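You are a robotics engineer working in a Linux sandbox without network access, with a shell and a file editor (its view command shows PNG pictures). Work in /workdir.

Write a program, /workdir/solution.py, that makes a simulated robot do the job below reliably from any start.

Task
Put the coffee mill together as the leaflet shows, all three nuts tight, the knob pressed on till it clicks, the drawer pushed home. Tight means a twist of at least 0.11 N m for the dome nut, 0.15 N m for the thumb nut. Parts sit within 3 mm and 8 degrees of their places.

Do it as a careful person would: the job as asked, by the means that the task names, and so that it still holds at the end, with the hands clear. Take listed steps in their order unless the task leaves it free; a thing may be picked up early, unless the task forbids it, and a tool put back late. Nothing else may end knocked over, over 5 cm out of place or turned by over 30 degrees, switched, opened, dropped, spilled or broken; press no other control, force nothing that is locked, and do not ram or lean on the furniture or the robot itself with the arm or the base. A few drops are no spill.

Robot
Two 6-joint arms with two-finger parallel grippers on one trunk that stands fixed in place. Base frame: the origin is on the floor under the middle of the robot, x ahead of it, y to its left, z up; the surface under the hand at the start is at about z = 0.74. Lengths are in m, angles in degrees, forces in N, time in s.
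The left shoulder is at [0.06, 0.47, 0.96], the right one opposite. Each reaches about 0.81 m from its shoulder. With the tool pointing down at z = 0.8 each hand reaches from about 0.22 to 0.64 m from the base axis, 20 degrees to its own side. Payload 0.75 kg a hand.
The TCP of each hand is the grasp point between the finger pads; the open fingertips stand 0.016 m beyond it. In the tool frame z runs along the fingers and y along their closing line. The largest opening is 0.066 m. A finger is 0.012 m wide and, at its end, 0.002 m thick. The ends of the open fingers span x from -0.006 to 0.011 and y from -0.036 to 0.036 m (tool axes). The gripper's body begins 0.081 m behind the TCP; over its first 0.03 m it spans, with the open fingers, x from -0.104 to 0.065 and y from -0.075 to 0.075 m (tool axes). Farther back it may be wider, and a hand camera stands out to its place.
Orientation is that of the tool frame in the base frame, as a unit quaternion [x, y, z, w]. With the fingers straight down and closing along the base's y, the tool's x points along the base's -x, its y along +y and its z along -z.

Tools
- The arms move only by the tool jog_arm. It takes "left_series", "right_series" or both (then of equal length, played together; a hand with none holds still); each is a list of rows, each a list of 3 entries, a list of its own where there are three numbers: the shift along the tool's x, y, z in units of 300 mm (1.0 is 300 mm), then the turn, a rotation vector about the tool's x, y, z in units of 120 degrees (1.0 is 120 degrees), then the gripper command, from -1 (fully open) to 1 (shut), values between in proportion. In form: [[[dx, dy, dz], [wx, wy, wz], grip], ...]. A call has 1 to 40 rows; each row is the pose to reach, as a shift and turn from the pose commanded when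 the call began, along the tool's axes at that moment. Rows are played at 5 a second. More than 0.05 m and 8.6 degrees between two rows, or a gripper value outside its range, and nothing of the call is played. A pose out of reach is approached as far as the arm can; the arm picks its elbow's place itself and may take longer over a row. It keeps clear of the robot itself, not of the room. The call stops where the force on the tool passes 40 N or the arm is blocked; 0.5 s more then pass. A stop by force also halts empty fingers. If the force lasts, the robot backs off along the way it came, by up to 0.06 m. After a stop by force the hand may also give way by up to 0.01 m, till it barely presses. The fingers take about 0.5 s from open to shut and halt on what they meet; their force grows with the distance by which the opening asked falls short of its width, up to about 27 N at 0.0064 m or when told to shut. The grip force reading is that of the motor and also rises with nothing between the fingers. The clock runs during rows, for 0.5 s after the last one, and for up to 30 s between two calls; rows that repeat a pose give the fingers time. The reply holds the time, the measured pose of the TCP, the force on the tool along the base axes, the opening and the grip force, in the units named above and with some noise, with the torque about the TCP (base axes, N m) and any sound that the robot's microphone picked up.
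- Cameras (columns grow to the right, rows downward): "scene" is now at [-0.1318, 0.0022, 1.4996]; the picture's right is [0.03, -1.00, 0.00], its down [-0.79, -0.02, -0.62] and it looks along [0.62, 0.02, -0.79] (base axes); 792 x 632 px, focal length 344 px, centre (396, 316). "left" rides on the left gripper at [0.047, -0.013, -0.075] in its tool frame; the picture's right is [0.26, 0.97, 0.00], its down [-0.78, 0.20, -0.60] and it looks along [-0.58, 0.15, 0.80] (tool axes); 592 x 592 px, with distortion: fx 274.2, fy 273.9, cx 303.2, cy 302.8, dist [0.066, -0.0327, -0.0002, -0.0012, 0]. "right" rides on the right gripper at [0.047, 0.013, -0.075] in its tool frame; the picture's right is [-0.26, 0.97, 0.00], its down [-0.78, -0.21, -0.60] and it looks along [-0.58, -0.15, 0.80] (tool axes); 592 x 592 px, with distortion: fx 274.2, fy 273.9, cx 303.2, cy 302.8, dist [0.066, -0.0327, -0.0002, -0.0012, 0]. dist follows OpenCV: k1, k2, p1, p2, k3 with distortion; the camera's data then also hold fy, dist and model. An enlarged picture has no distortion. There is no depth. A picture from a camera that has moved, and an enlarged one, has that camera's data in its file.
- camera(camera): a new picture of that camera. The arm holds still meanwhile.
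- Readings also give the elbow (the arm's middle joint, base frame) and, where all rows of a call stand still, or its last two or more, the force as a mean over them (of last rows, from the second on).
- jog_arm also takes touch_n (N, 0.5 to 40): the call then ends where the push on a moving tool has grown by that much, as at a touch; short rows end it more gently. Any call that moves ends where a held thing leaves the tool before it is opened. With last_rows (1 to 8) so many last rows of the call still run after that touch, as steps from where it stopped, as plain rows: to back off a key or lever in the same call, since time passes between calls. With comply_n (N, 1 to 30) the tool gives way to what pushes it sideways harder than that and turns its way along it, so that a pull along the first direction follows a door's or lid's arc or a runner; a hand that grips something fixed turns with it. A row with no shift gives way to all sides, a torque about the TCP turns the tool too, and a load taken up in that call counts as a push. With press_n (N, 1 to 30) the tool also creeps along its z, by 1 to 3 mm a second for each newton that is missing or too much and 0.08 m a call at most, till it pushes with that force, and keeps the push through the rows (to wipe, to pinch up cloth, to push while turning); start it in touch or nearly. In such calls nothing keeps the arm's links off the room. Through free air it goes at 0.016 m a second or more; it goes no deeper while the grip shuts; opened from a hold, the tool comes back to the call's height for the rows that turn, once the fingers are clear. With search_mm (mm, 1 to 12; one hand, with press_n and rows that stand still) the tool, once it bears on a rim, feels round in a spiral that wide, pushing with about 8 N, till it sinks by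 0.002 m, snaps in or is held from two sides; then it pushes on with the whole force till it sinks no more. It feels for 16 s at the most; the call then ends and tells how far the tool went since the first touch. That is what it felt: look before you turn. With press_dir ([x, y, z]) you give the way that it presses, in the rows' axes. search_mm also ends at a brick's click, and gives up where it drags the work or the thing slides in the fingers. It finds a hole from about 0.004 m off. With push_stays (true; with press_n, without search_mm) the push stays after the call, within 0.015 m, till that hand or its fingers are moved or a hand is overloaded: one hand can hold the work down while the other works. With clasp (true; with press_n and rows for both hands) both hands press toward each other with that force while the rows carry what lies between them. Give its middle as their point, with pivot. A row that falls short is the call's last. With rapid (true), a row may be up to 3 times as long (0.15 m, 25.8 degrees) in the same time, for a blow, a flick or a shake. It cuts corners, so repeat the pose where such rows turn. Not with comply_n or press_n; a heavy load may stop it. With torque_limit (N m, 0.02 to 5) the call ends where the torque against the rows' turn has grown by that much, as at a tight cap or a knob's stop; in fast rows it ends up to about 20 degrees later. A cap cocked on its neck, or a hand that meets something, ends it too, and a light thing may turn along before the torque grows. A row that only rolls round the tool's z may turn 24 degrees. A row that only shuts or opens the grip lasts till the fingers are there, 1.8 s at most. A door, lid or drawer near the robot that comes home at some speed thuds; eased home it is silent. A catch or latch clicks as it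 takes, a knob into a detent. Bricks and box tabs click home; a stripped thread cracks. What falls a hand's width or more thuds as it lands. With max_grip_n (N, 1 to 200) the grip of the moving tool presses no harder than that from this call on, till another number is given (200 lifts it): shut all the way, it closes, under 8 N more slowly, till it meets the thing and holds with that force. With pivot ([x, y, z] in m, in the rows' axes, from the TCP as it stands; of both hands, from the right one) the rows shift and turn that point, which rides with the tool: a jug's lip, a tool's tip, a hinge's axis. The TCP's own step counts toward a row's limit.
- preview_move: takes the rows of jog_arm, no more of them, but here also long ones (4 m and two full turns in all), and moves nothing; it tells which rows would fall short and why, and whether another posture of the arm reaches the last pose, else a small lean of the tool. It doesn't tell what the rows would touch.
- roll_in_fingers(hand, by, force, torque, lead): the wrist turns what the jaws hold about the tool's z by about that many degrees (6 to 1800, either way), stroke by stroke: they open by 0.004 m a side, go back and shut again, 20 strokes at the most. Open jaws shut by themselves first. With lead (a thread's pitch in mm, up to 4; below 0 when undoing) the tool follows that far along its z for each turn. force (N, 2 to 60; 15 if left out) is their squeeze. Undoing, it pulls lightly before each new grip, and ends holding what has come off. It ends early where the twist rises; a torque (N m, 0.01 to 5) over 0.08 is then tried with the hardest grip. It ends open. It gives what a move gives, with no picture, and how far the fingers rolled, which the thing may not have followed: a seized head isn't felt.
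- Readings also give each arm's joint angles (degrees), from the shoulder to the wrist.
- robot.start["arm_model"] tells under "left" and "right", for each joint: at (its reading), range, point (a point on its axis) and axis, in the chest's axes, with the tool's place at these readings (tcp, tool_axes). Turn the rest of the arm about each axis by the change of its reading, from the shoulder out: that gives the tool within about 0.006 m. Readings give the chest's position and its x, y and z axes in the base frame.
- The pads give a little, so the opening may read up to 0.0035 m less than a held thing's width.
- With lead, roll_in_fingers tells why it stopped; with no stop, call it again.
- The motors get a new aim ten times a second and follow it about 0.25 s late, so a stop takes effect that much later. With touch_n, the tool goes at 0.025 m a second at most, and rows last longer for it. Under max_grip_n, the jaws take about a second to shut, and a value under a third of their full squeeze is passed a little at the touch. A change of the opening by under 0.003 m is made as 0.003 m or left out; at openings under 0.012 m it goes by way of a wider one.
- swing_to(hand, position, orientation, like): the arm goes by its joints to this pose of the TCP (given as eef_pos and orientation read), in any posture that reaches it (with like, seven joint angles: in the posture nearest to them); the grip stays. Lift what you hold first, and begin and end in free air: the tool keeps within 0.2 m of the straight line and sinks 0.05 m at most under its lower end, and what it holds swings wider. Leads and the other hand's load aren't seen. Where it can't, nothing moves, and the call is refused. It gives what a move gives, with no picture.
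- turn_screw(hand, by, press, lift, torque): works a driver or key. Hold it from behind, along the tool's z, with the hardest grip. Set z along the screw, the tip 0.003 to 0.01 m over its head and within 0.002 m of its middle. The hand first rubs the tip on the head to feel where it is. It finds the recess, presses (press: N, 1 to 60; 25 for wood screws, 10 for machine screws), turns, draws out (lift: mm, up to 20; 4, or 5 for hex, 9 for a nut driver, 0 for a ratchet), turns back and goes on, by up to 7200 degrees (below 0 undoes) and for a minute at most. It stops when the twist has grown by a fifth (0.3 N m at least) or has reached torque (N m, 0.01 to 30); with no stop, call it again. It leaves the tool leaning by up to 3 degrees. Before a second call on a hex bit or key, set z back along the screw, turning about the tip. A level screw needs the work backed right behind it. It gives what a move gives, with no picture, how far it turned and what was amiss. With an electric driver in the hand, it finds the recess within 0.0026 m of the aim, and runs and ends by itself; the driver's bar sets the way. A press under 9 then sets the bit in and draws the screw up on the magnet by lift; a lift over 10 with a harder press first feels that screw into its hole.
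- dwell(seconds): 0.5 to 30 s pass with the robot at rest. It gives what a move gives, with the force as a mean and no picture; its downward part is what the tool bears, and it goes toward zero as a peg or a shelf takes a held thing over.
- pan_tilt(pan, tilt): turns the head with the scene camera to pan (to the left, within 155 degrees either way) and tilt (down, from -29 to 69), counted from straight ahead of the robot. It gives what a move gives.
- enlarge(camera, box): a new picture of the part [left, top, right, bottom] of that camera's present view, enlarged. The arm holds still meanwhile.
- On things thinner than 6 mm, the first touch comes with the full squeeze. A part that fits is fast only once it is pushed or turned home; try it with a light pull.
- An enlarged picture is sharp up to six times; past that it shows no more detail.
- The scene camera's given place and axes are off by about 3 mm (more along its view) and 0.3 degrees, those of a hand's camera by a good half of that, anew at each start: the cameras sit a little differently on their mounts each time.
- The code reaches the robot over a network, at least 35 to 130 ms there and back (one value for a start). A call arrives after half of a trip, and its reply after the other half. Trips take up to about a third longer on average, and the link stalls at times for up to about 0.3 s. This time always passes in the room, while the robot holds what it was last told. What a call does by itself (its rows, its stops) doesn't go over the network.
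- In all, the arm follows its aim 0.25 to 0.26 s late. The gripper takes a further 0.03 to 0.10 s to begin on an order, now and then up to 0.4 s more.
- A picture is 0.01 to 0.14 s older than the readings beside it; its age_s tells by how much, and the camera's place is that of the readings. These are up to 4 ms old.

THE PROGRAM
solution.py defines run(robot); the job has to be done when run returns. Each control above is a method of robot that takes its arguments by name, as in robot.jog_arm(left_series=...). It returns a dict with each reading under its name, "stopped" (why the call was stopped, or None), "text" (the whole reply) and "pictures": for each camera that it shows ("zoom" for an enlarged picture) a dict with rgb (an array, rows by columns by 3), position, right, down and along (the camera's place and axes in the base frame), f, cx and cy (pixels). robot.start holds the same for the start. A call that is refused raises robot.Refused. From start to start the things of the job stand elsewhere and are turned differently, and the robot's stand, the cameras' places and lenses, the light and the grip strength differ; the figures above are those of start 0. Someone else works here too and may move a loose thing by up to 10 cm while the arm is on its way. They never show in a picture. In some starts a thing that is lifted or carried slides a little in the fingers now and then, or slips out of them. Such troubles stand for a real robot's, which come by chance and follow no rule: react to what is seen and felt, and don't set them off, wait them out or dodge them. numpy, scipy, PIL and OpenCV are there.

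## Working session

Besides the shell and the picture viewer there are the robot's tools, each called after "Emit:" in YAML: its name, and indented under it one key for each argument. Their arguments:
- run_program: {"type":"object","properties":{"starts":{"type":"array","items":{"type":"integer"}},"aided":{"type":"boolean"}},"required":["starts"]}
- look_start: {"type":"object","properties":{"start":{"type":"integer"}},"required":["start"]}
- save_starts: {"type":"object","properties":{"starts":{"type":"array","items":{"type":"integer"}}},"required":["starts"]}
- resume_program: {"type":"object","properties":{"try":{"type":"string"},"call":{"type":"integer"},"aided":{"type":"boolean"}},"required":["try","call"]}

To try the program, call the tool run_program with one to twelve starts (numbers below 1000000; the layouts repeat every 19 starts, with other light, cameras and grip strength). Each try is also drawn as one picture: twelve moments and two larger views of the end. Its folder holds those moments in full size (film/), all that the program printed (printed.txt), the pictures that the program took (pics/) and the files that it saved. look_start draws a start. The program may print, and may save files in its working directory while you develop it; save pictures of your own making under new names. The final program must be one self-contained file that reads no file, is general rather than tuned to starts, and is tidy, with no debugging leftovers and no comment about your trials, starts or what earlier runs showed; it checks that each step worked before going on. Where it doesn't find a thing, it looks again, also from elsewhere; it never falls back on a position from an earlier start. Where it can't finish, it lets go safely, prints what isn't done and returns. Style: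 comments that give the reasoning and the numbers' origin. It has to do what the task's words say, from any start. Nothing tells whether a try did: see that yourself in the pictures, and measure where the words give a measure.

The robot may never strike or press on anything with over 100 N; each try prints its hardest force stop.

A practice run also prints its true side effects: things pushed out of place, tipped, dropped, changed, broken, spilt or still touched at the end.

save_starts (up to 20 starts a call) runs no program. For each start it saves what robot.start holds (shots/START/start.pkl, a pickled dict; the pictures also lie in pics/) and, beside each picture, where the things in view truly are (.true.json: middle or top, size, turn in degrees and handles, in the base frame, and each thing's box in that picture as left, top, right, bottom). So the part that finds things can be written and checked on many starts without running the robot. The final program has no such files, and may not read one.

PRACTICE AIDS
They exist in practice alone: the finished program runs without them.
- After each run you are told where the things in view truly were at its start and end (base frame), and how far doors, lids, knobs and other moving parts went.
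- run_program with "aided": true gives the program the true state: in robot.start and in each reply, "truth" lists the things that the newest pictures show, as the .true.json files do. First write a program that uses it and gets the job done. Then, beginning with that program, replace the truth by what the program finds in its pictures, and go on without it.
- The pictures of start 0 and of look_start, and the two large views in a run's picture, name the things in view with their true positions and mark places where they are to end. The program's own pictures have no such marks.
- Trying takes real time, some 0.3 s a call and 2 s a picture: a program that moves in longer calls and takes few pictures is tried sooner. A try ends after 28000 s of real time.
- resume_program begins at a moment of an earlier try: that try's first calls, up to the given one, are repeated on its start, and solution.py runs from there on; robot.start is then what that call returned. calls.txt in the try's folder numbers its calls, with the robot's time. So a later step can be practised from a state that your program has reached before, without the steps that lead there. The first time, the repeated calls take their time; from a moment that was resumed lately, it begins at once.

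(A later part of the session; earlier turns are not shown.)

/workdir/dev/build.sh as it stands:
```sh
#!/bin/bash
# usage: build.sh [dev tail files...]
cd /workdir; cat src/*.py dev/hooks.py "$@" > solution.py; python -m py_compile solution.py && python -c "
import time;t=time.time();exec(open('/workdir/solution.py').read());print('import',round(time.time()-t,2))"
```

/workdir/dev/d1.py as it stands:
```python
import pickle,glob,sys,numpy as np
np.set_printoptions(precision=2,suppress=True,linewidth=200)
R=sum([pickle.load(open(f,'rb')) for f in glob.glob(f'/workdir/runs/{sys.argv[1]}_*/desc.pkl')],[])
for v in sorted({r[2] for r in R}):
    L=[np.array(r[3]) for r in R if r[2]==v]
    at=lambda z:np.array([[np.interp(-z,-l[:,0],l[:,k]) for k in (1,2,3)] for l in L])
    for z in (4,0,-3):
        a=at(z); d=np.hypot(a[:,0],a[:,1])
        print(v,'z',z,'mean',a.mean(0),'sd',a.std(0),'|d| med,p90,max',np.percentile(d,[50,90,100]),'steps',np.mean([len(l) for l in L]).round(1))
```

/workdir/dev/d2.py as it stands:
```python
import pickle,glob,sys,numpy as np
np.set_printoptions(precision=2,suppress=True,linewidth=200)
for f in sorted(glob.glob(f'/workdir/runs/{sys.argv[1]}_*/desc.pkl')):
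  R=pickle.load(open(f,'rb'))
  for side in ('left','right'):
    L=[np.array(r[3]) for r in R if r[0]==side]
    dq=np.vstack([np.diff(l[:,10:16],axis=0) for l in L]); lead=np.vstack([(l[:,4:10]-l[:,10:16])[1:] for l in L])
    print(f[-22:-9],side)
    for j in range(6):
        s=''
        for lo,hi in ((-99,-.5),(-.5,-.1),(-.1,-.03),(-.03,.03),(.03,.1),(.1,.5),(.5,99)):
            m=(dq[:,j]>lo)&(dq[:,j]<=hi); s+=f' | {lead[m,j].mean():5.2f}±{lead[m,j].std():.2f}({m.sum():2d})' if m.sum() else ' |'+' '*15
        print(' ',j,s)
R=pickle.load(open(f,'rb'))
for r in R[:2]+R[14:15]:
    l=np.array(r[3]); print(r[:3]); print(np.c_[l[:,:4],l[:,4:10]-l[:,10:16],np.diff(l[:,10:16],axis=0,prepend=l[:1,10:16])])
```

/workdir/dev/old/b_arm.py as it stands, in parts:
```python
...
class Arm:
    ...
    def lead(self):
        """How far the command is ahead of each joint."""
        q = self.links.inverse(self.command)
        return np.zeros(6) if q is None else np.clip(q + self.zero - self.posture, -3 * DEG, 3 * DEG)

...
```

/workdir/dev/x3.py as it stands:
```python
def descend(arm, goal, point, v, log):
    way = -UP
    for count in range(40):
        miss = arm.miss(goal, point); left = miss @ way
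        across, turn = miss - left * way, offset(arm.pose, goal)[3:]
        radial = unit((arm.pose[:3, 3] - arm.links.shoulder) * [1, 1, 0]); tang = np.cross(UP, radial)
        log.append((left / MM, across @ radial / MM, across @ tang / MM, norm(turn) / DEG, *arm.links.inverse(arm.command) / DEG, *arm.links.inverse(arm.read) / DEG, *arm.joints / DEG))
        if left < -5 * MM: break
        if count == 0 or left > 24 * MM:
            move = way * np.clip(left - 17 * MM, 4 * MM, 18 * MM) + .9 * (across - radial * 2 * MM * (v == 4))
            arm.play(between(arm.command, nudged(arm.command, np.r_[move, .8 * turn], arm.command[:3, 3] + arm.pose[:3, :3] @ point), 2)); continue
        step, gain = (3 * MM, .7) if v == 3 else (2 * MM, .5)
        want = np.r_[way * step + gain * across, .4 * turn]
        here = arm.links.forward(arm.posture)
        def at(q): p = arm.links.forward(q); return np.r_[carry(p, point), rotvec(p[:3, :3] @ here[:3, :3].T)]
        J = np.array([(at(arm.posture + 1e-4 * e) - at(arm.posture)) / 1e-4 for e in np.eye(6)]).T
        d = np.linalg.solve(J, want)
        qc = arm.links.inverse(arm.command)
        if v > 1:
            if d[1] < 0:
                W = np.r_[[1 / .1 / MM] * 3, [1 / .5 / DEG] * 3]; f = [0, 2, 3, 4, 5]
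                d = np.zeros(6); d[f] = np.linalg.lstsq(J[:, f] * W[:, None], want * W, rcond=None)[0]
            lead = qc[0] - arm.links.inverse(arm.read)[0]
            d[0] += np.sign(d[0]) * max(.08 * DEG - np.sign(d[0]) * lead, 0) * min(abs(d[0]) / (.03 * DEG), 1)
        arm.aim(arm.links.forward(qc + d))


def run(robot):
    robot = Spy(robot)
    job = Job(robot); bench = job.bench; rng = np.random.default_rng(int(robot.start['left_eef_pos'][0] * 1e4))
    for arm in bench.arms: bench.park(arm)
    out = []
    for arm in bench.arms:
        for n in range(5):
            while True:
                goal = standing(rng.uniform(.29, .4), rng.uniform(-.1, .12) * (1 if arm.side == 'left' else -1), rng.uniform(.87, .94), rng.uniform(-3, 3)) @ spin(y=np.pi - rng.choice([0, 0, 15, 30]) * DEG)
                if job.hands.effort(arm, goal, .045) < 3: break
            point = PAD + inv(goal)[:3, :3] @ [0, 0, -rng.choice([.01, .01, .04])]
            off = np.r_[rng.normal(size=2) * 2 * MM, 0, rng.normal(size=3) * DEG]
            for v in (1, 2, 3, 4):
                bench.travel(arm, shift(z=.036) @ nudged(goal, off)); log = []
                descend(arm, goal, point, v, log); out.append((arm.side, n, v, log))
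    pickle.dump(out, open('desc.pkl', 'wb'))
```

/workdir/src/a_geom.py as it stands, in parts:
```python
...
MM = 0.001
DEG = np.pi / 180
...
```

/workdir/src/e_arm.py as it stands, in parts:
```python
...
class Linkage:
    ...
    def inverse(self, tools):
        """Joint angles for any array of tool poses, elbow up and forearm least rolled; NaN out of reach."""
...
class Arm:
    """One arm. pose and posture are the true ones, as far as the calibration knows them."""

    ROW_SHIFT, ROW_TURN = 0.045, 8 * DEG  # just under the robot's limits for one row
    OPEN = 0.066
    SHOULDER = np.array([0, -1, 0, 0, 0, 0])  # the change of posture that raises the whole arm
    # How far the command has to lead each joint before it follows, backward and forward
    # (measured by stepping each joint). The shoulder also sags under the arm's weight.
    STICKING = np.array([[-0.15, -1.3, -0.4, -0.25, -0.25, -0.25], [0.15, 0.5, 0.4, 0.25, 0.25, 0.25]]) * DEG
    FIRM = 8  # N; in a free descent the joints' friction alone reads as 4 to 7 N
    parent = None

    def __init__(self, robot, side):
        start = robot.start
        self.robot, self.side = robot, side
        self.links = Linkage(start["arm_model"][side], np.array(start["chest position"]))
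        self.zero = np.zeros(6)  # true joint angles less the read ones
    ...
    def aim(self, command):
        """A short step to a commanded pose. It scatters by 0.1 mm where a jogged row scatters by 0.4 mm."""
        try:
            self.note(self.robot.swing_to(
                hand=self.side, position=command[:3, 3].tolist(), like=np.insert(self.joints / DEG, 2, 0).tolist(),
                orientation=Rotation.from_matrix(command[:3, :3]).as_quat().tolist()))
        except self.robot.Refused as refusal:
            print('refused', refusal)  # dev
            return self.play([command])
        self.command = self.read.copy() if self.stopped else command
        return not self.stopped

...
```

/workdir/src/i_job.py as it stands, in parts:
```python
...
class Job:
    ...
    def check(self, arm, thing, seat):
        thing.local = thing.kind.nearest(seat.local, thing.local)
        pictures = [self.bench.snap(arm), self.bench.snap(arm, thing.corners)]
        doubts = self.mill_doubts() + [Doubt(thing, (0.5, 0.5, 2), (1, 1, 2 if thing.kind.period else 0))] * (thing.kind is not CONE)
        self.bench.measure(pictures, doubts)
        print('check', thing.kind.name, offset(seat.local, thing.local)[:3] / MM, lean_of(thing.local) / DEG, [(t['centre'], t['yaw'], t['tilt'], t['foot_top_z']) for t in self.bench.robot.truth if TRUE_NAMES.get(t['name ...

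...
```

```bash
cd /workdir; awk '/##### hopper/,/fit 15/' runs/026_start8/printed.txt | cut -c1-140; awk '/##### drawer/,/fit 35/' runs/026_start8/printed.txt | cut -c1-140;  awk '/fit 38/,/fit 40/' runs/026_start8/printed.txt | cut -c1-140
```

```text
##### hopper right tilt 0.0
 fit 12 call 50 t 81.4: hopper [ 1.2 -0.  0.6] [ 0.1 -0.  0. ] | hopper:0.96(400)
   creep [  1.4  -0.2 -44. ] [-0.  -0.3  0.2] lead [-0.7 -0.7 -4.4] f [-12.9  -8.2   1.8]
   creep [ -1.4  -1.6 -29. ] [-0.3  0.   0.1] lead [-2.3 -2.1 -7.4] f [3.4 2.5 4.6]
   creep [ -0.7  -0.4 -11.1] [-0.1  0.1 -0.3] lead [-2.8 -2.2 -7.5] f [4.8 2.4 5.6]
   creep [1.3 0.6 2. ] [ 0.3 -0.5 -0.4] lead [-1.6 -1.7 -5.5] f [-8.3 -5.8  3.9]
 fit 13 call 54 t 85.0: hopper [ 0. -0.1 -0.1] [ 0.1 0.1 -0.1] | hopper:0.95(400)/0.86(400)
   creep [  1.1   0.  -22.4] [ 0.3 -0.3 -0.4] lead [-1.8 -2.1 -4.8] f [-8.3 -5.8  3.9]
   creep [  3.8   2.6 -12.8] [ 0.5 -0.4 -0.3] lead [ 1.8 -0.5  2.8] f [5.4 1.7 4.5]
   creep [ 4.6  2.9 -8.2] [ 0.7 -0.8 -0.2] lead [4.5 1.  5.5] f [-21.1 -10.6   3.8]
   creep [ 1.6  1.6 -8.2] [ 0.6 -0.5 -0.1] lead [3.8 1.  3.5] f [-20.8 -12.2   6.1]
   creep [-0.   0.7 -8.1] [ 0.1 -0.1  0.1] lead [3.  1.  1.6] f [-0.3  0.3  9.6]
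 fit 14 call 59 t 89.1: hopper [0. 0.1 0. ] [ 0.1 -0.1 -0. ] | hopper:0.96(400)/0.84(400)/0.53(400)
  before [ 2.7  0.1 19. ]
  gap 20.5 22.0
 fit 15 call 61 t 91.3: hopper [ 0. -1.5 0.1] [-0.2 0.2 1. ] | hopper:0.87(400)
##### drawer left tilt 0.0
 fit 32 call 203 t 237.3: drawer [ 0.6 -0.3 -0. ] [-0.1 0.3 -0.6] | drawer:0.88(400)
   creep [  4.3  -3.3 -34.2] [-0.7 -0.9 -0.4] lead [ 2.6 -2.5  6.2] f [-11.4   7.    1.5]
   creep [ -0.1   0.3 -18.8] [-0.2 -0.1 -0.5] lead [ 2.1 -1.9  3.6] f [-4.5  3.5  4.1]
   creep [-1.8  1.3 -1.9] [ 0.1  0.5 -0.3] lead [ 0.4 -0.7  2.5] f [ 3.4 -1.8  4.1]
   creep [-0.5  0.6  1. ] [ 0.1  0.5 -0.1] lead [ 1.2 -0.1  3.4] f [ 4.9 -2.6  4.3]
 fit 33 call 207 t 240.7: drawer [ 0. -0. -0.1] [-0.1 0.3 0. ] | drawer:0.86(400)/0.89(399)
   creep [ -0.7   0.3 -23.7] [ 0.   0.7 -0.1] lead [ 1.  -0.4  3.7] f [ 4.9 -2.6  4.3]
   creep [  1.9  -0.1 -20.4] [-0.1  0.   0.3] lead [ 3.2 -0.5  5. ] f [-14.3   7.7   2. ]
   creep [  2.5  -0.8 -17.7] [-0.2 -0.2  0.5] lead [ 4.8 -1.2  5.7] f [-15.7   8.1   2.2]
   creep [  2.4  -1.2 -15.3] [-0.3 -0.4  0.3] lead [ 5.8 -1.9  6.1] f [-14.7   7.6   3.8]
   creep [  1.6  -0.8 -13.2] [-0.3 -0.4  0.2] lead [ 6.2 -2.1  6.2] f [-14.9   8.3   4.1]
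   creep [ -2.    0.5 -12.3] [0.2 0.3 0.1] lead [ 3.6 -1.2  5.2] f [-2.7  1.3  3.9]
   creep [ -2.6   1.1 -12.1] [0.4 0.5 0. ] lead [ 1.3 -1.8  3.3] f [ 4.6 -2.   3.8]
   creep [ -1.7   0.4 -10. ] [0.1 0.2 0. ] lead [ 0.9 -1.9  3.4] f [-3.7  3.4  3.2]
   creep [-1.   0.3 -9. ] [0.2 0.1 0. ] lead [ 0.7 -1.8  2.4] f [0.9 1.3 3.4]
   creep [-0.2  0.4 -6.7] [0.2 0.1 0.1] lead [ 1.  -1.6  2.7] f [ 4.6 -1.4  4.4]
   creep [-0.3  0.2 -5.2] [ 0.   0.2 -0.4] lead [ 0.9 -1.6  2.2] f [ 3.1 -1.3  4.8]
   creep [-0.3  0.2 -2.9] [ 0.   0.2 -0.3] lead [ 1.2 -0.8  2.5] f [ 3.5 -1.2  3.9]
   creep [ 0.   0.  -1.4] [ 0.   0.2 -0.3] lead [ 1.5 -0.6  2. ] f [ 3.2 -2.   3.6]
   creep [ 2.4 -1.3  4.3] [-0.4 -0.5 -0.1] lead [ 3.8 -1.7  5.7] f [-15.4   8.4   4. ]
 fit 34 call 221 t 252.2: drawer [ 0. -0. -0.] [-0.1 0.1 0. ] | drawer:0.85(400)/0.89(399)/0.88(397)
  before [ 1.  -2.3  5.9]
  gap 55.4 56.6
 fit 35 call 223 t 254.4: drawer [ 0.1 1.9 -0.6] [-0.4 0.1 -0.1] | drawer:0.87(394)
 fit 38 call 252 t 287.9: thumb nut [0. 0. 0.3] [ 0.1 -0.1 0. ] | thumb:0.87(255)/0.85(260)
   creep [  2.7  -0.9 -23.1] [-0.1 -0.5  0. ] lead [ 2.8 -1.4  0.6] f [-0.5  1.   6.4]
   creep [  2.8  -0.9 -20.3] [-0.2 -0.8  0.1] lead [ 4.1 -2.1  1.3] f [-7.5  2.8  5.4]
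   creep [  2.1  -0.2 -18.3] [ 0.  -0.7  0.1] lead [ 4.7 -2.   1.4] f [-9.6  4.5  4.5]
   creep [ -1.3   0.5 -17.4] [0.1 0.3 0. ] lead [ 2.5 -1.4  0.3] f [-3.6  1.1  5.3]
   creep [ -1.9   0.9 -15.6] [ 0.1  0.5 -0.1] lead [ 1.3 -0.5  0.1] f [-1.1  1.1  5.1]
   creep [ -0.9   0.8 -13.4] [0.  0.2 0. ] lead [ 1.3 -0.1  0.3] f [-0.5  0.1  5.7]
   creep [ -1.2   0.9 -12.2] [0.1 0.1 0.2] lead [ 0.6  0.4 -0.5] f [ 0.  -1.2  6.3]
   creep [-0.7  0.8 -9.6] [0.1 0.1 0.2] lead [0.5 0.7 0.1] f [-0.4 -1.1  4.9]
   creep [-0.2  0.1 -8.2] [-0. -0. -0.] lead [ 0.7  0.4 -0.5] f [ 1.3 -1.6  6.6]
   creep [ 0.2 -0.2 -5.3] [ 0.  -0.1  0.1] lead [1.  0.2 0.4] f [ 0.9 -1.   6.1]
   creep [ 0.5 -0.3 -3.6] [-0.1 -0.1 -0.1] lead [ 1.1 -1.   0.1] f [-0.1 -0.3  5.7]
   creep [ 1.1 -0.4 -1.3] [-0.  -0.3 -0. ] lead [ 2.  -1.2  0.4] f [-2.5  1.4  5.9]
   creep [ 1.5 -0.4  1.2] [-0.1 -0.4 -0.1] lead [ 2.8 -1.5  0.9] f [-4.2  2.2  5.8]
 fit 39 call 265 t 298.3: thumb nut [-0. -0.1 0.3] [-0.2 0.1 0. ] | thumb:0.81(255)/0.79(259)/0.46(263)
  before [1.6 2.8 8.8]
  gap 19.599999999999998 20.9
 fit 40 call 267 t 300.1: thumb nut [ 0.2 0.3 -1. ] [-0.2 -0.3 0. ] | thumb:0.88(205)
```

```bash
cd /workdir
python - <<'E'
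s=open('src/e_arm.py').read()
s=s.replace("like=np.insert(self.joints / DEG, 2, 0).tolist(),","like=np.insert(self.links.inverse(command) / DEG, 2, 0).tolist(),")
s=s.replace("STICKING = np.array([[-0.15, -1.3, -0.4, -0.25, -0.25, -0.25], [0.15, 0.5, 0.4, 0.25, 0.25, 0.25]]) * DEG","STICKING = np.array([[-0.12, -2.0, -0.6, -0.15, -0.3, -0.15], [0.12, -0.35, 0.05, 0.1, 0.1, 0.15]]) * DEG")
open('src/e_arm.py','w').write(s)
s=open('dev/x3.py').read()
a=s.index('        if v > 1:'); b=s.index('        arm.aim(')
s=s[:a]+'''        lead = qc - arm.links.inverse(arm.read)
        W = np.r_[[1 / .1 / MM] * 3, [1 / .5 / DEG] * 3]; f = [0, 2, 3, 4, 5]
        ahead = (arm.links.inverse(goal) - arm.posture)[1]
        sh = max(d[1], 0) if v == 2 else (min(ahead, .4 * DEG) if left > 9 * MM and ahead > .2 * DEG else 0)
        d = np.zeros(6); d[1] = sh; d[f] = np.linalg.lstsq(J[:, f] * W[:, None], (want - J[:, 1] * sh) * W, rcond=None)[0]
        if v > 2: d[1] = sh + max(-.5 * DEG - lead[1], 0) if sh > 0 else -1.1 * DEG - lead[1]
        d[0] += np.sign(d[0]) * max(.08 * DEG - np.sign(d[0]) * lead[0], 0) * min(abs(d[0]) / (.03 * DEG), 1)
        if v > 2 and d[2] > 0: d[2] += max(-.1 * DEG - lead[2], 0)
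'''+s[b:]
s=s.replace("(3 * MM, .7) if v == 3 else (2 * MM, .5)","(2 * MM, .7) if v == 4 else (2 * MM, .5)").replace(" - radial * 2 * MM * (v == 4)","").replace("for v in (1, 2, 3, 4)","for v in (2, 3, 4)")
s=s.replace("    out = []\n","    out = []\n    for arm in bench.arms: arm.aim(arm.command)\n")
s=s.replace("*arm.joints / DEG))","*arm.force))")
open('dev/x3.py','w').write(s)
E
dev/build.sh dev/x3.py
```

```text
import 0.7
```

Emit:
run_program:
  starts: [0,8]
  aided: true

```text
start 0: the program ran to its end; ended at 410 s after 410 calls; force stops 0; side effects: none; picture: runs/027_start0/film.png
truly, at the start (base frame, m): mill case middle [0.414, 0.022, 0.786], turned -87.0 degrees; cone burr middle [0.498, 0.165, 0.796], turned 35.0 degrees; ring burr middle [0.309, 0.328, 0.751], turned 58.0 degrees; bean hopper middle [0.627, -0.275, 0.759], turned -20.0 degrees; shaft bush middle [0.598, 0.236, 0.749], turned 125.0 degrees; burr spring middle [0.45, 0.328, 0.748], turned -17.0 degrees; thrust collar middle [0.415, -0.384, 0.744], turned -62.0 degrees; mill crank middle [0.352, -0.258, 0.752], turned -51.0 degrees; grounds drawer middle [0.344, 0.219, 0.76], turned -8.0 degrees; thumb nut middle [0.413, 0.407, 0.751], turned 20.0 degrees; dome nut middle [0.357, -0.137, 0.748], turned 158.0 degrees; crank knob middle [0.459, -0.146, 0.753], turned -41.0 degrees; parts block middle [0.5, 0.39, 0.752], turned -90.0 degrees
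truly, at the end (base frame, m): mill case middle [0.414, 0.022, 0.786], turned -87.0 degrees; cone burr middle [0.498, 0.165, 0.796], turned 35.0 degrees; ring burr middle [0.309, 0.328, 0.751], turned 58.0 degrees; bean hopper middle [0.627, -0.275, 0.759], turned -20.0 degrees; shaft bush middle [0.598, 0.236, 0.749], turned 125.0 degrees; burr spring middle [0.45, 0.328, 0.748], turned -17.0 degrees; thrust collar middle [0.415, -0.384, 0.744], turned -62.0 degrees; mill crank middle [0.352, -0.258, 0.752], turned -51.0 degrees; grounds drawer middle [0.344, 0.219, 0.76], turned -8.0 degrees; thumb nut middle [0.413, 0.407, 0.751], turned 20.0 degrees; dome nut middle [0.357, -0.137, 0.748], turned 158.0 degrees; crank knob middle [0.459, -0.146, 0.753], turned -41.0 degrees; parts block middle [0.5, 0.39, 0.752], turned -90.0 degrees

start 8: the program ran to its end; ended at 422 s after 404 calls; force stops 0; side effects: none; picture: runs/027_start8/film.png
truly, at the start (base frame, m): mill case middle [0.427, 0.036, 0.786], turned -2.0 degrees; cone burr middle [0.426, 0.439, 0.796], turned -79.0 degrees; ring burr middle [0.329, 0.29, 0.751], turned -37.0 degrees; bean hopper middle [0.535, -0.197, 0.759], turned 170.0 degrees; shaft bush middle [0.555, 0.45, 0.749], turned -99.0 degrees; thrust collar middle [0.331, -0.296, 0.744], turned -112.0 degrees; mill crank middle [0.324, -0.089, 0.752], turned 25.0 degrees; grounds drawer middle [0.507, 0.215, 0.76], turned 117.0 degrees; thumb nut middle [0.368, 0.413, 0.751], turned -153.0 degrees; thumb nut middle [0.404, -0.184, 0.751], turned -144.0 degrees; dome nut middle [0.328, -0.415, 0.748], turned -48.0 degrees; crank knob middle [0.5, -0.427, 0.753], turned -70.0 degrees; parts block middle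 [0.5, 0.39, 0.752], turned -90.0 degrees
truly, at the end (base frame, m): mill case middle [0.427, 0.036, 0.786], turned -2.0 degrees; cone burr middle [0.426, 0.439, 0.796], turned -79.0 degrees; ring burr middle [0.329, 0.29, 0.751], turned -37.0 degrees; bean hopper middle [0.535, -0.197, 0.759], turned 170.0 degrees; shaft bush middle [0.555, 0.45, 0.749], turned -99.0 degrees; thrust collar middle [0.331, -0.296, 0.744], turned -112.0 degrees; mill crank middle [0.324, -0.089, 0.752], turned 25.0 degrees; grounds drawer middle [0.507, 0.215, 0.76], turned 117.0 degrees; thumb nut middle [0.368, 0.413, 0.751], turned -153.0 degrees; thumb nut middle [0.404, -0.184, 0.751], turned -144.0 degrees; dome nut middle [0.328, -0.415, 0.748], turned -48.0 degrees; crank knob middle [0.5, -0.427, 0.753], turned -70.0 degrees; parts block middle [0.5, 0.39, 0.752], turned -90.0 degrees; coffee mill leaflet middle [0.771, 0.021, 0.873], turned -82.0 degrees
```

```bash
cd /workdir; python dev/d1.py 027; sed -i 's/for r in R\[:2\]+R\[14:15\]/for r in R[1:2]+R[19:20]/; s/l\[:1,10:16\])\])/l[:1,10:16]),l[:,16:19]])/' dev/d2.py; python dev/d2.py 027 | tail -44
```

```text
2 z 4 mean [-0.08 -0.    0.25] sd [0.53 0.3  0.17] |d| med,p90,max [0.39 0.86 1.58] steps 14.2
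2 z 0 mean [-0.   -0.05  0.27] sd [0.38 0.31 0.13] |d| med,p90,max [0.4  0.64 1.08] steps 14.2
2 z -3 mean [-0.09 -0.03  0.25] sd [0.49 0.25 0.13] |d| med,p90,max [0.45 0.65 1.42] steps 14.2
3 z 4 mean [0.6  0.09 0.44] sd [1.11 0.27 0.31] |d| med,p90,max [0.39 2.11 3.93] steps 12.8
3 z 0 mean [ 0.36 -0.07  0.31] sd [0.74 0.21 0.24] |d| med,p90,max [0.45 1.53 2.24] steps 12.8
3 z -3 mean [ 0.23 -0.07  0.36] sd [0.49 0.3  0.22] |d| med,p90,max [0.33 1.   1.72] steps 12.8
4 z 4 mean [ 0.3  -0.06  0.52] sd [0.53 0.39 0.38] |d| med,p90,max [0.33 0.92 2.22] steps 13.0
4 z 0 mean [0.14 0.07 0.37] sd [0.51 0.4  0.36] |d| med,p90,max [0.39 0.9  1.97] steps 13.0
4 z -3 mean [0.22 0.07 0.45] sd [0.68 0.33 0.41] |d| med,p90,max [0.44 0.96 2.64] steps 13.0
  5  |  0.03±0.12( 2) | -0.06±0.17(28) |  0.10±0.21(28) | -0.04±0.22(42) |  0.08±0.25(34) |  0.11±0.17(34) |  0.17±0.17( 9)
ns/027_start8 left
  0  |                |                | -0.06±0.07(23) |  0.02±0.11(96) |  0.06±0.10(45) |  0.14±0.06(17) |               
  1  |                | -0.83±0.23( 7) | -0.91±0.25(32) | -0.86±0.36(43) | -0.84±0.40(39) | -0.46±0.36(43) | -0.30±0.15(17)
  2  |  0.28±0.57( 2) | -0.53±0.46(14) | -0.33±0.30(11) | -0.11±0.46(11) | -0.08±0.39(21) |  0.14±0.27(73) | -0.13±0.30(49)
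  3  | -0.08±0.12( 8) | -0.04±0.16(45) |  0.02±0.15(26) | -0.03±0.18(59) | -0.03±0.18(28) |  0.03±0.17(15) |               
  4  | -0.16±0.28(59) | -0.32±0.32(92) | -0.19±0.33( 8) | -0.41±0.16( 7) | -0.26±0.36( 7) | -0.21±0.31( 7) | -0.22±0.00( 1)
  5  | -0.00±0.16( 4) | -0.10±0.13(21) | -0.01±0.23(30) |  0.04±0.21(47) |  0.04±0.21(43) |  0.11±0.21(30) |  0.15±0.20( 6)
ns/027_start8 right
  0  | -0.20±0.00( 1) | -0.10±0.09(10) |  0.01±0.12(28) |  0.02±0.11(100) |  0.08±0.11(33) |  0.10±0.08(14) |               
  1  |                | -1.00±0.00( 4) | -0.95±0.22(28) | -0.85±0.40(41) | -0.75±0.45(36) | -0.33±0.43(55) | -0.20±0.17(22)
  2  | -0.91±0.28( 6) | -0.34±0.65(11) | -0.21±0.54(12) | -0.09±0.42(18) |  0.10±0.40(20) |  0.14±0.29(78) |  0.06±0.26(41)
  3  | -0.07±0.10( 9) | -0.02±0.13(36) | -0.05±0.18(28) | -0.05±0.13(54) | -0.04±0.16(30) | -0.07±0.19(25) |  0.03±0.18( 4)
  4  | -0.21±0.23(65) | -0.35±0.25(75) | -0.20±0.42(15) | -0.02±0.27(10) |  0.18±0.23( 4) | -0.01±0.30(15) |  0.09±0.09( 2)
  5  | -0.00±0.14( 5) | -0.07±0.21(35) |  0.00±0.20(32) |  0.05±0.16(35) |  0.04±0.27(28) |  0.00±0.18(41) |  0.03±0.17(10)
('left', 0, 3)
[[ 34.45   2.05  -1.16   1.76  -0.18  -0.1   -0.69   0.23   0.26  -0.12   0.     0.     0.     0.     0.     0.    -6.8    8.7    0.3 ]
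 [ 17.12   1.95  -0.71   0.75  -0.1   -0.16  -0.48   0.18  -0.41   0.39  -0.03   1.81   0.01   0.21  -0.41   0.52  -3.6    7.4    2.4 ]
 [ 12.41   1.9   -0.31   0.74   0.02  -0.3   -0.71   0.35  -0.32  -0.02   0.1    0.54  -0.09  -0.17  -0.04   0.72  -8.    12.7    0.5 ]
 [ 10.51   0.23   0.38   0.71   0.    -0.35  -0.63   0.15  -0.23   0.    -0.03   0.45  -0.41   0.28  -0.04  -0.01 -11.7   16.    -2.3 ]
 [ 10.62  -0.39   0.12   0.5   -0.04  -1.07   0.25   0.23  -0.54  -0.04   0.01  -0.03   0.07  -0.11  -0.24   0.05   4.7   -6.6    3.2 ]
 [  8.22   0.03   0.18   0.5   -0.06  -1.12   0.21   0.24  -0.55  -0.06   0.01   0.02   0.44   0.    -0.46   0.     4.3   -7.     3.6 ]
 [  4.42  -0.28   0.22   0.25  -0.09  -1.15  -0.07   0.24  -0.08  -0.06   0.     0.05   0.69   0.01  -1.    -0.01   5.4   -8.6    3.  ]
 [  3.02  -0.06   0.29   0.13  -0.09  -1.    -0.15   0.2   -0.04  -0.14  -0.01  -0.1    0.48   0.05  -0.54   0.07   4.3   -7.9    3.8 ]
 [  0.92   0.36   0.15   0.23  -0.06  -1.19   0.08   0.12  -0.36  -0.12  -0.04   0.09   0.23   0.07  -0.22  -0.07   5.2   -8.2    3.1 ]
 [  0.22  -0.28   0.43   0.15  -0.05  -1.08   0.29   0.08  -0.52  -0.17   0.03  -0.02   0.22   0.    -0.45   0.02   4.8   -7.3    3.7 ]
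 [ -1.28   0.38   0.31   0.14  -0.05  -1.03   0.29   0.01  -0.68  -0.01  -0.02  -0.07   0.41   0.03  -0.35  -0.2    6.1   -6.4    4.8 ]
 [ -3.17  -0.02   0.31   0.19  -0.06  -1.21   0.52   0.02  -0.89  -0.01   0.02   0.11   0.2   -0.06  -0.41   0.04   5.3   -7.3    3.4 ]
 [ -5.57  -0.15   0.19   0.39  -0.1   -1.1    0.43   0.13  -0.73  -0.16   0.03   0.     0.51  -0.13  -0.72   0.18   4.4   -6.3    4.5 ]]
('right', 1, 3)
[[ 34.71   1.65   0.96   1.7   -0.14  -0.04  -0.81  -0.01   0.28  -0.03   0.     0.     0.     0.     0.     0.    -7.8  -12.6   -0.2 ]
 [ 19.41  -1.53   0.36   0.76  -0.08  -0.37   0.25  -0.03  -0.37  -0.23  -0.05   1.11   0.92   0.17  -2.2   -0.47   1.5    3.5    6.2 ]
 [ 17.51  -1.27   0.13   0.42   0.05  -0.17  -0.07   0.     0.08  -0.2    0.04   0.2    0.03  -0.03  -0.02  -0.29   1.2    1.2    4.3 ]
 [ 14.71  -0.19   0.15   0.57   0.09  -0.06  -0.42  -0.06   0.35  -0.23  -0.03   0.17   0.25   0.08  -0.08  -0.08   0.4   -0.8    3.1 ]
 [ 12.01   1.35   0.37   1.07   0.11  -1.35   0.17  -0.06  -0.27  -0.08   0.     0.25   0.11  -0.03   0.19  -0.13   2.3    2.9    0.7 ]
 [ 10.81   0.7    0.18   0.95   0.11  -1.2    0.49  -0.06  -0.62   0.05   0.02   0.1    0.05  -0.01  -0.26  -0.04   5.6    8.8    4.  ]
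 [  9.71  -0.01   0.21   0.73   0.13  -1.08   0.64  -0.08  -0.71   0.27  -0.01  -0.02   0.22   0.    -0.45  -0.09   5.1    7.3    4.8 ]
 [  6.11  -0.12   0.06   0.51   0.13  -1.07   0.29  -0.09  -0.26   0.25   0.01  -0.03   0.74  -0.    -0.91   0.21   5.     8.8    5.1 ]
 [  3.91   0.75  -0.09   0.6    0.12  -1.11   0.25  -0.11  -0.42   0.21   0.02   0.01   0.42   0.    -0.29   0.21   4.4    8.8    3.4 ]
 [  3.31   0.27  -0.16   0.49   0.1   -1.14   0.59  -0.14  -0.79   0.3    0.     0.04   0.04   0.    -0.19   0.03   4.8    7.3    3.2 ]
 [  1.61  -0.52  -0.27   0.2    0.08  -1.04   0.56  -0.15  -0.6    0.4    0.    -0.06   0.41  -0.01  -0.69   0.02   4.     8.1    3.7 ]
 [ -0.5   -0.81  -0.44   0.14   0.04  -1.17   0.67  -0.18  -0.56   0.44   0.01   0.07   0.28  -0.    -0.45   0.11   4.6    8.9    5.5 ]
 [ -4.7    0.46  -0.45   0.32  -0.03  -1.1    0.24  -0.19  -0.24   0.53   0.02   0.     0.83  -0.02  -0.71   0.05   5.8   10.1    3.6 ]
 [ -5.99   0.15   0.32   0.29  -0.08  -1.16   0.45  -0.01  -0.49   0.11  -0.     0.06   0.17  -0.21  -0.28   0.61   5.7    8.4    3.3 ]]
```

```bash
cd /workdir; ls; wc -l src/* dev/*
```

```text
__pycache__
dev
pics
runs
shots
solution.py
src
start0
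      106 src/a_geom.py
      119 src/b_shape.py
      168 src/c_vision.py
      132 src/d_parts.py
      240 src/e_arm.py
      223 src/f_bench.py
      110 src/h_hands.py
      270 src/i_job.py
       20 dev/NOTES.md
       85 dev/base.py
        2 dev/blob.py
        4 dev/build.sh
        2 dev/caseP.pkl
        9 dev/d1.py
       16 dev/d2.py
       30 dev/e1.py
       38 dev/e2.py
       39 dev/e3.py
       40 dev/e4.py
   111619 dev/e5.pkl
       44 dev/e5.py
       13 dev/e6.py
       16 dev/e7.py
       16 dev/e8.py
       16 dev/e9.py
  1332045 dev/f1.pkl
       46 dev/f1.py
       13 dev/f2.py
       23 dev/f3.py
      263 dev/f4.pkl
       12 dev/f4.py
       36 dev/f5.py
       27 dev/f6.py
       26 dev/f7.py
       37 dev/f8.py
       15 dev/f9.py
       21 dev/g1.py
       30 dev/g2.py
       18 dev/h1.py
       68 dev/h2.py
      110 dev/hooks.py
       13 dev/i1.py
     4261 dev/m0.png
    11077 dev/m1.png
       14 dev/mont.py
        0 dev/old
       25 dev/p1.py
        4 dev/resume.py
       86 dev/rf.py
        9 dev/t.py
       40 dev/viz.py
       15 dev/x1.py
       17 dev/x2.py
       48 dev/x3.py
       27 dev/x4.py
       35 dev/x5.py
        0 dev/z0.pkl
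  1461838 totalwc: dev/old: Is a directory
```

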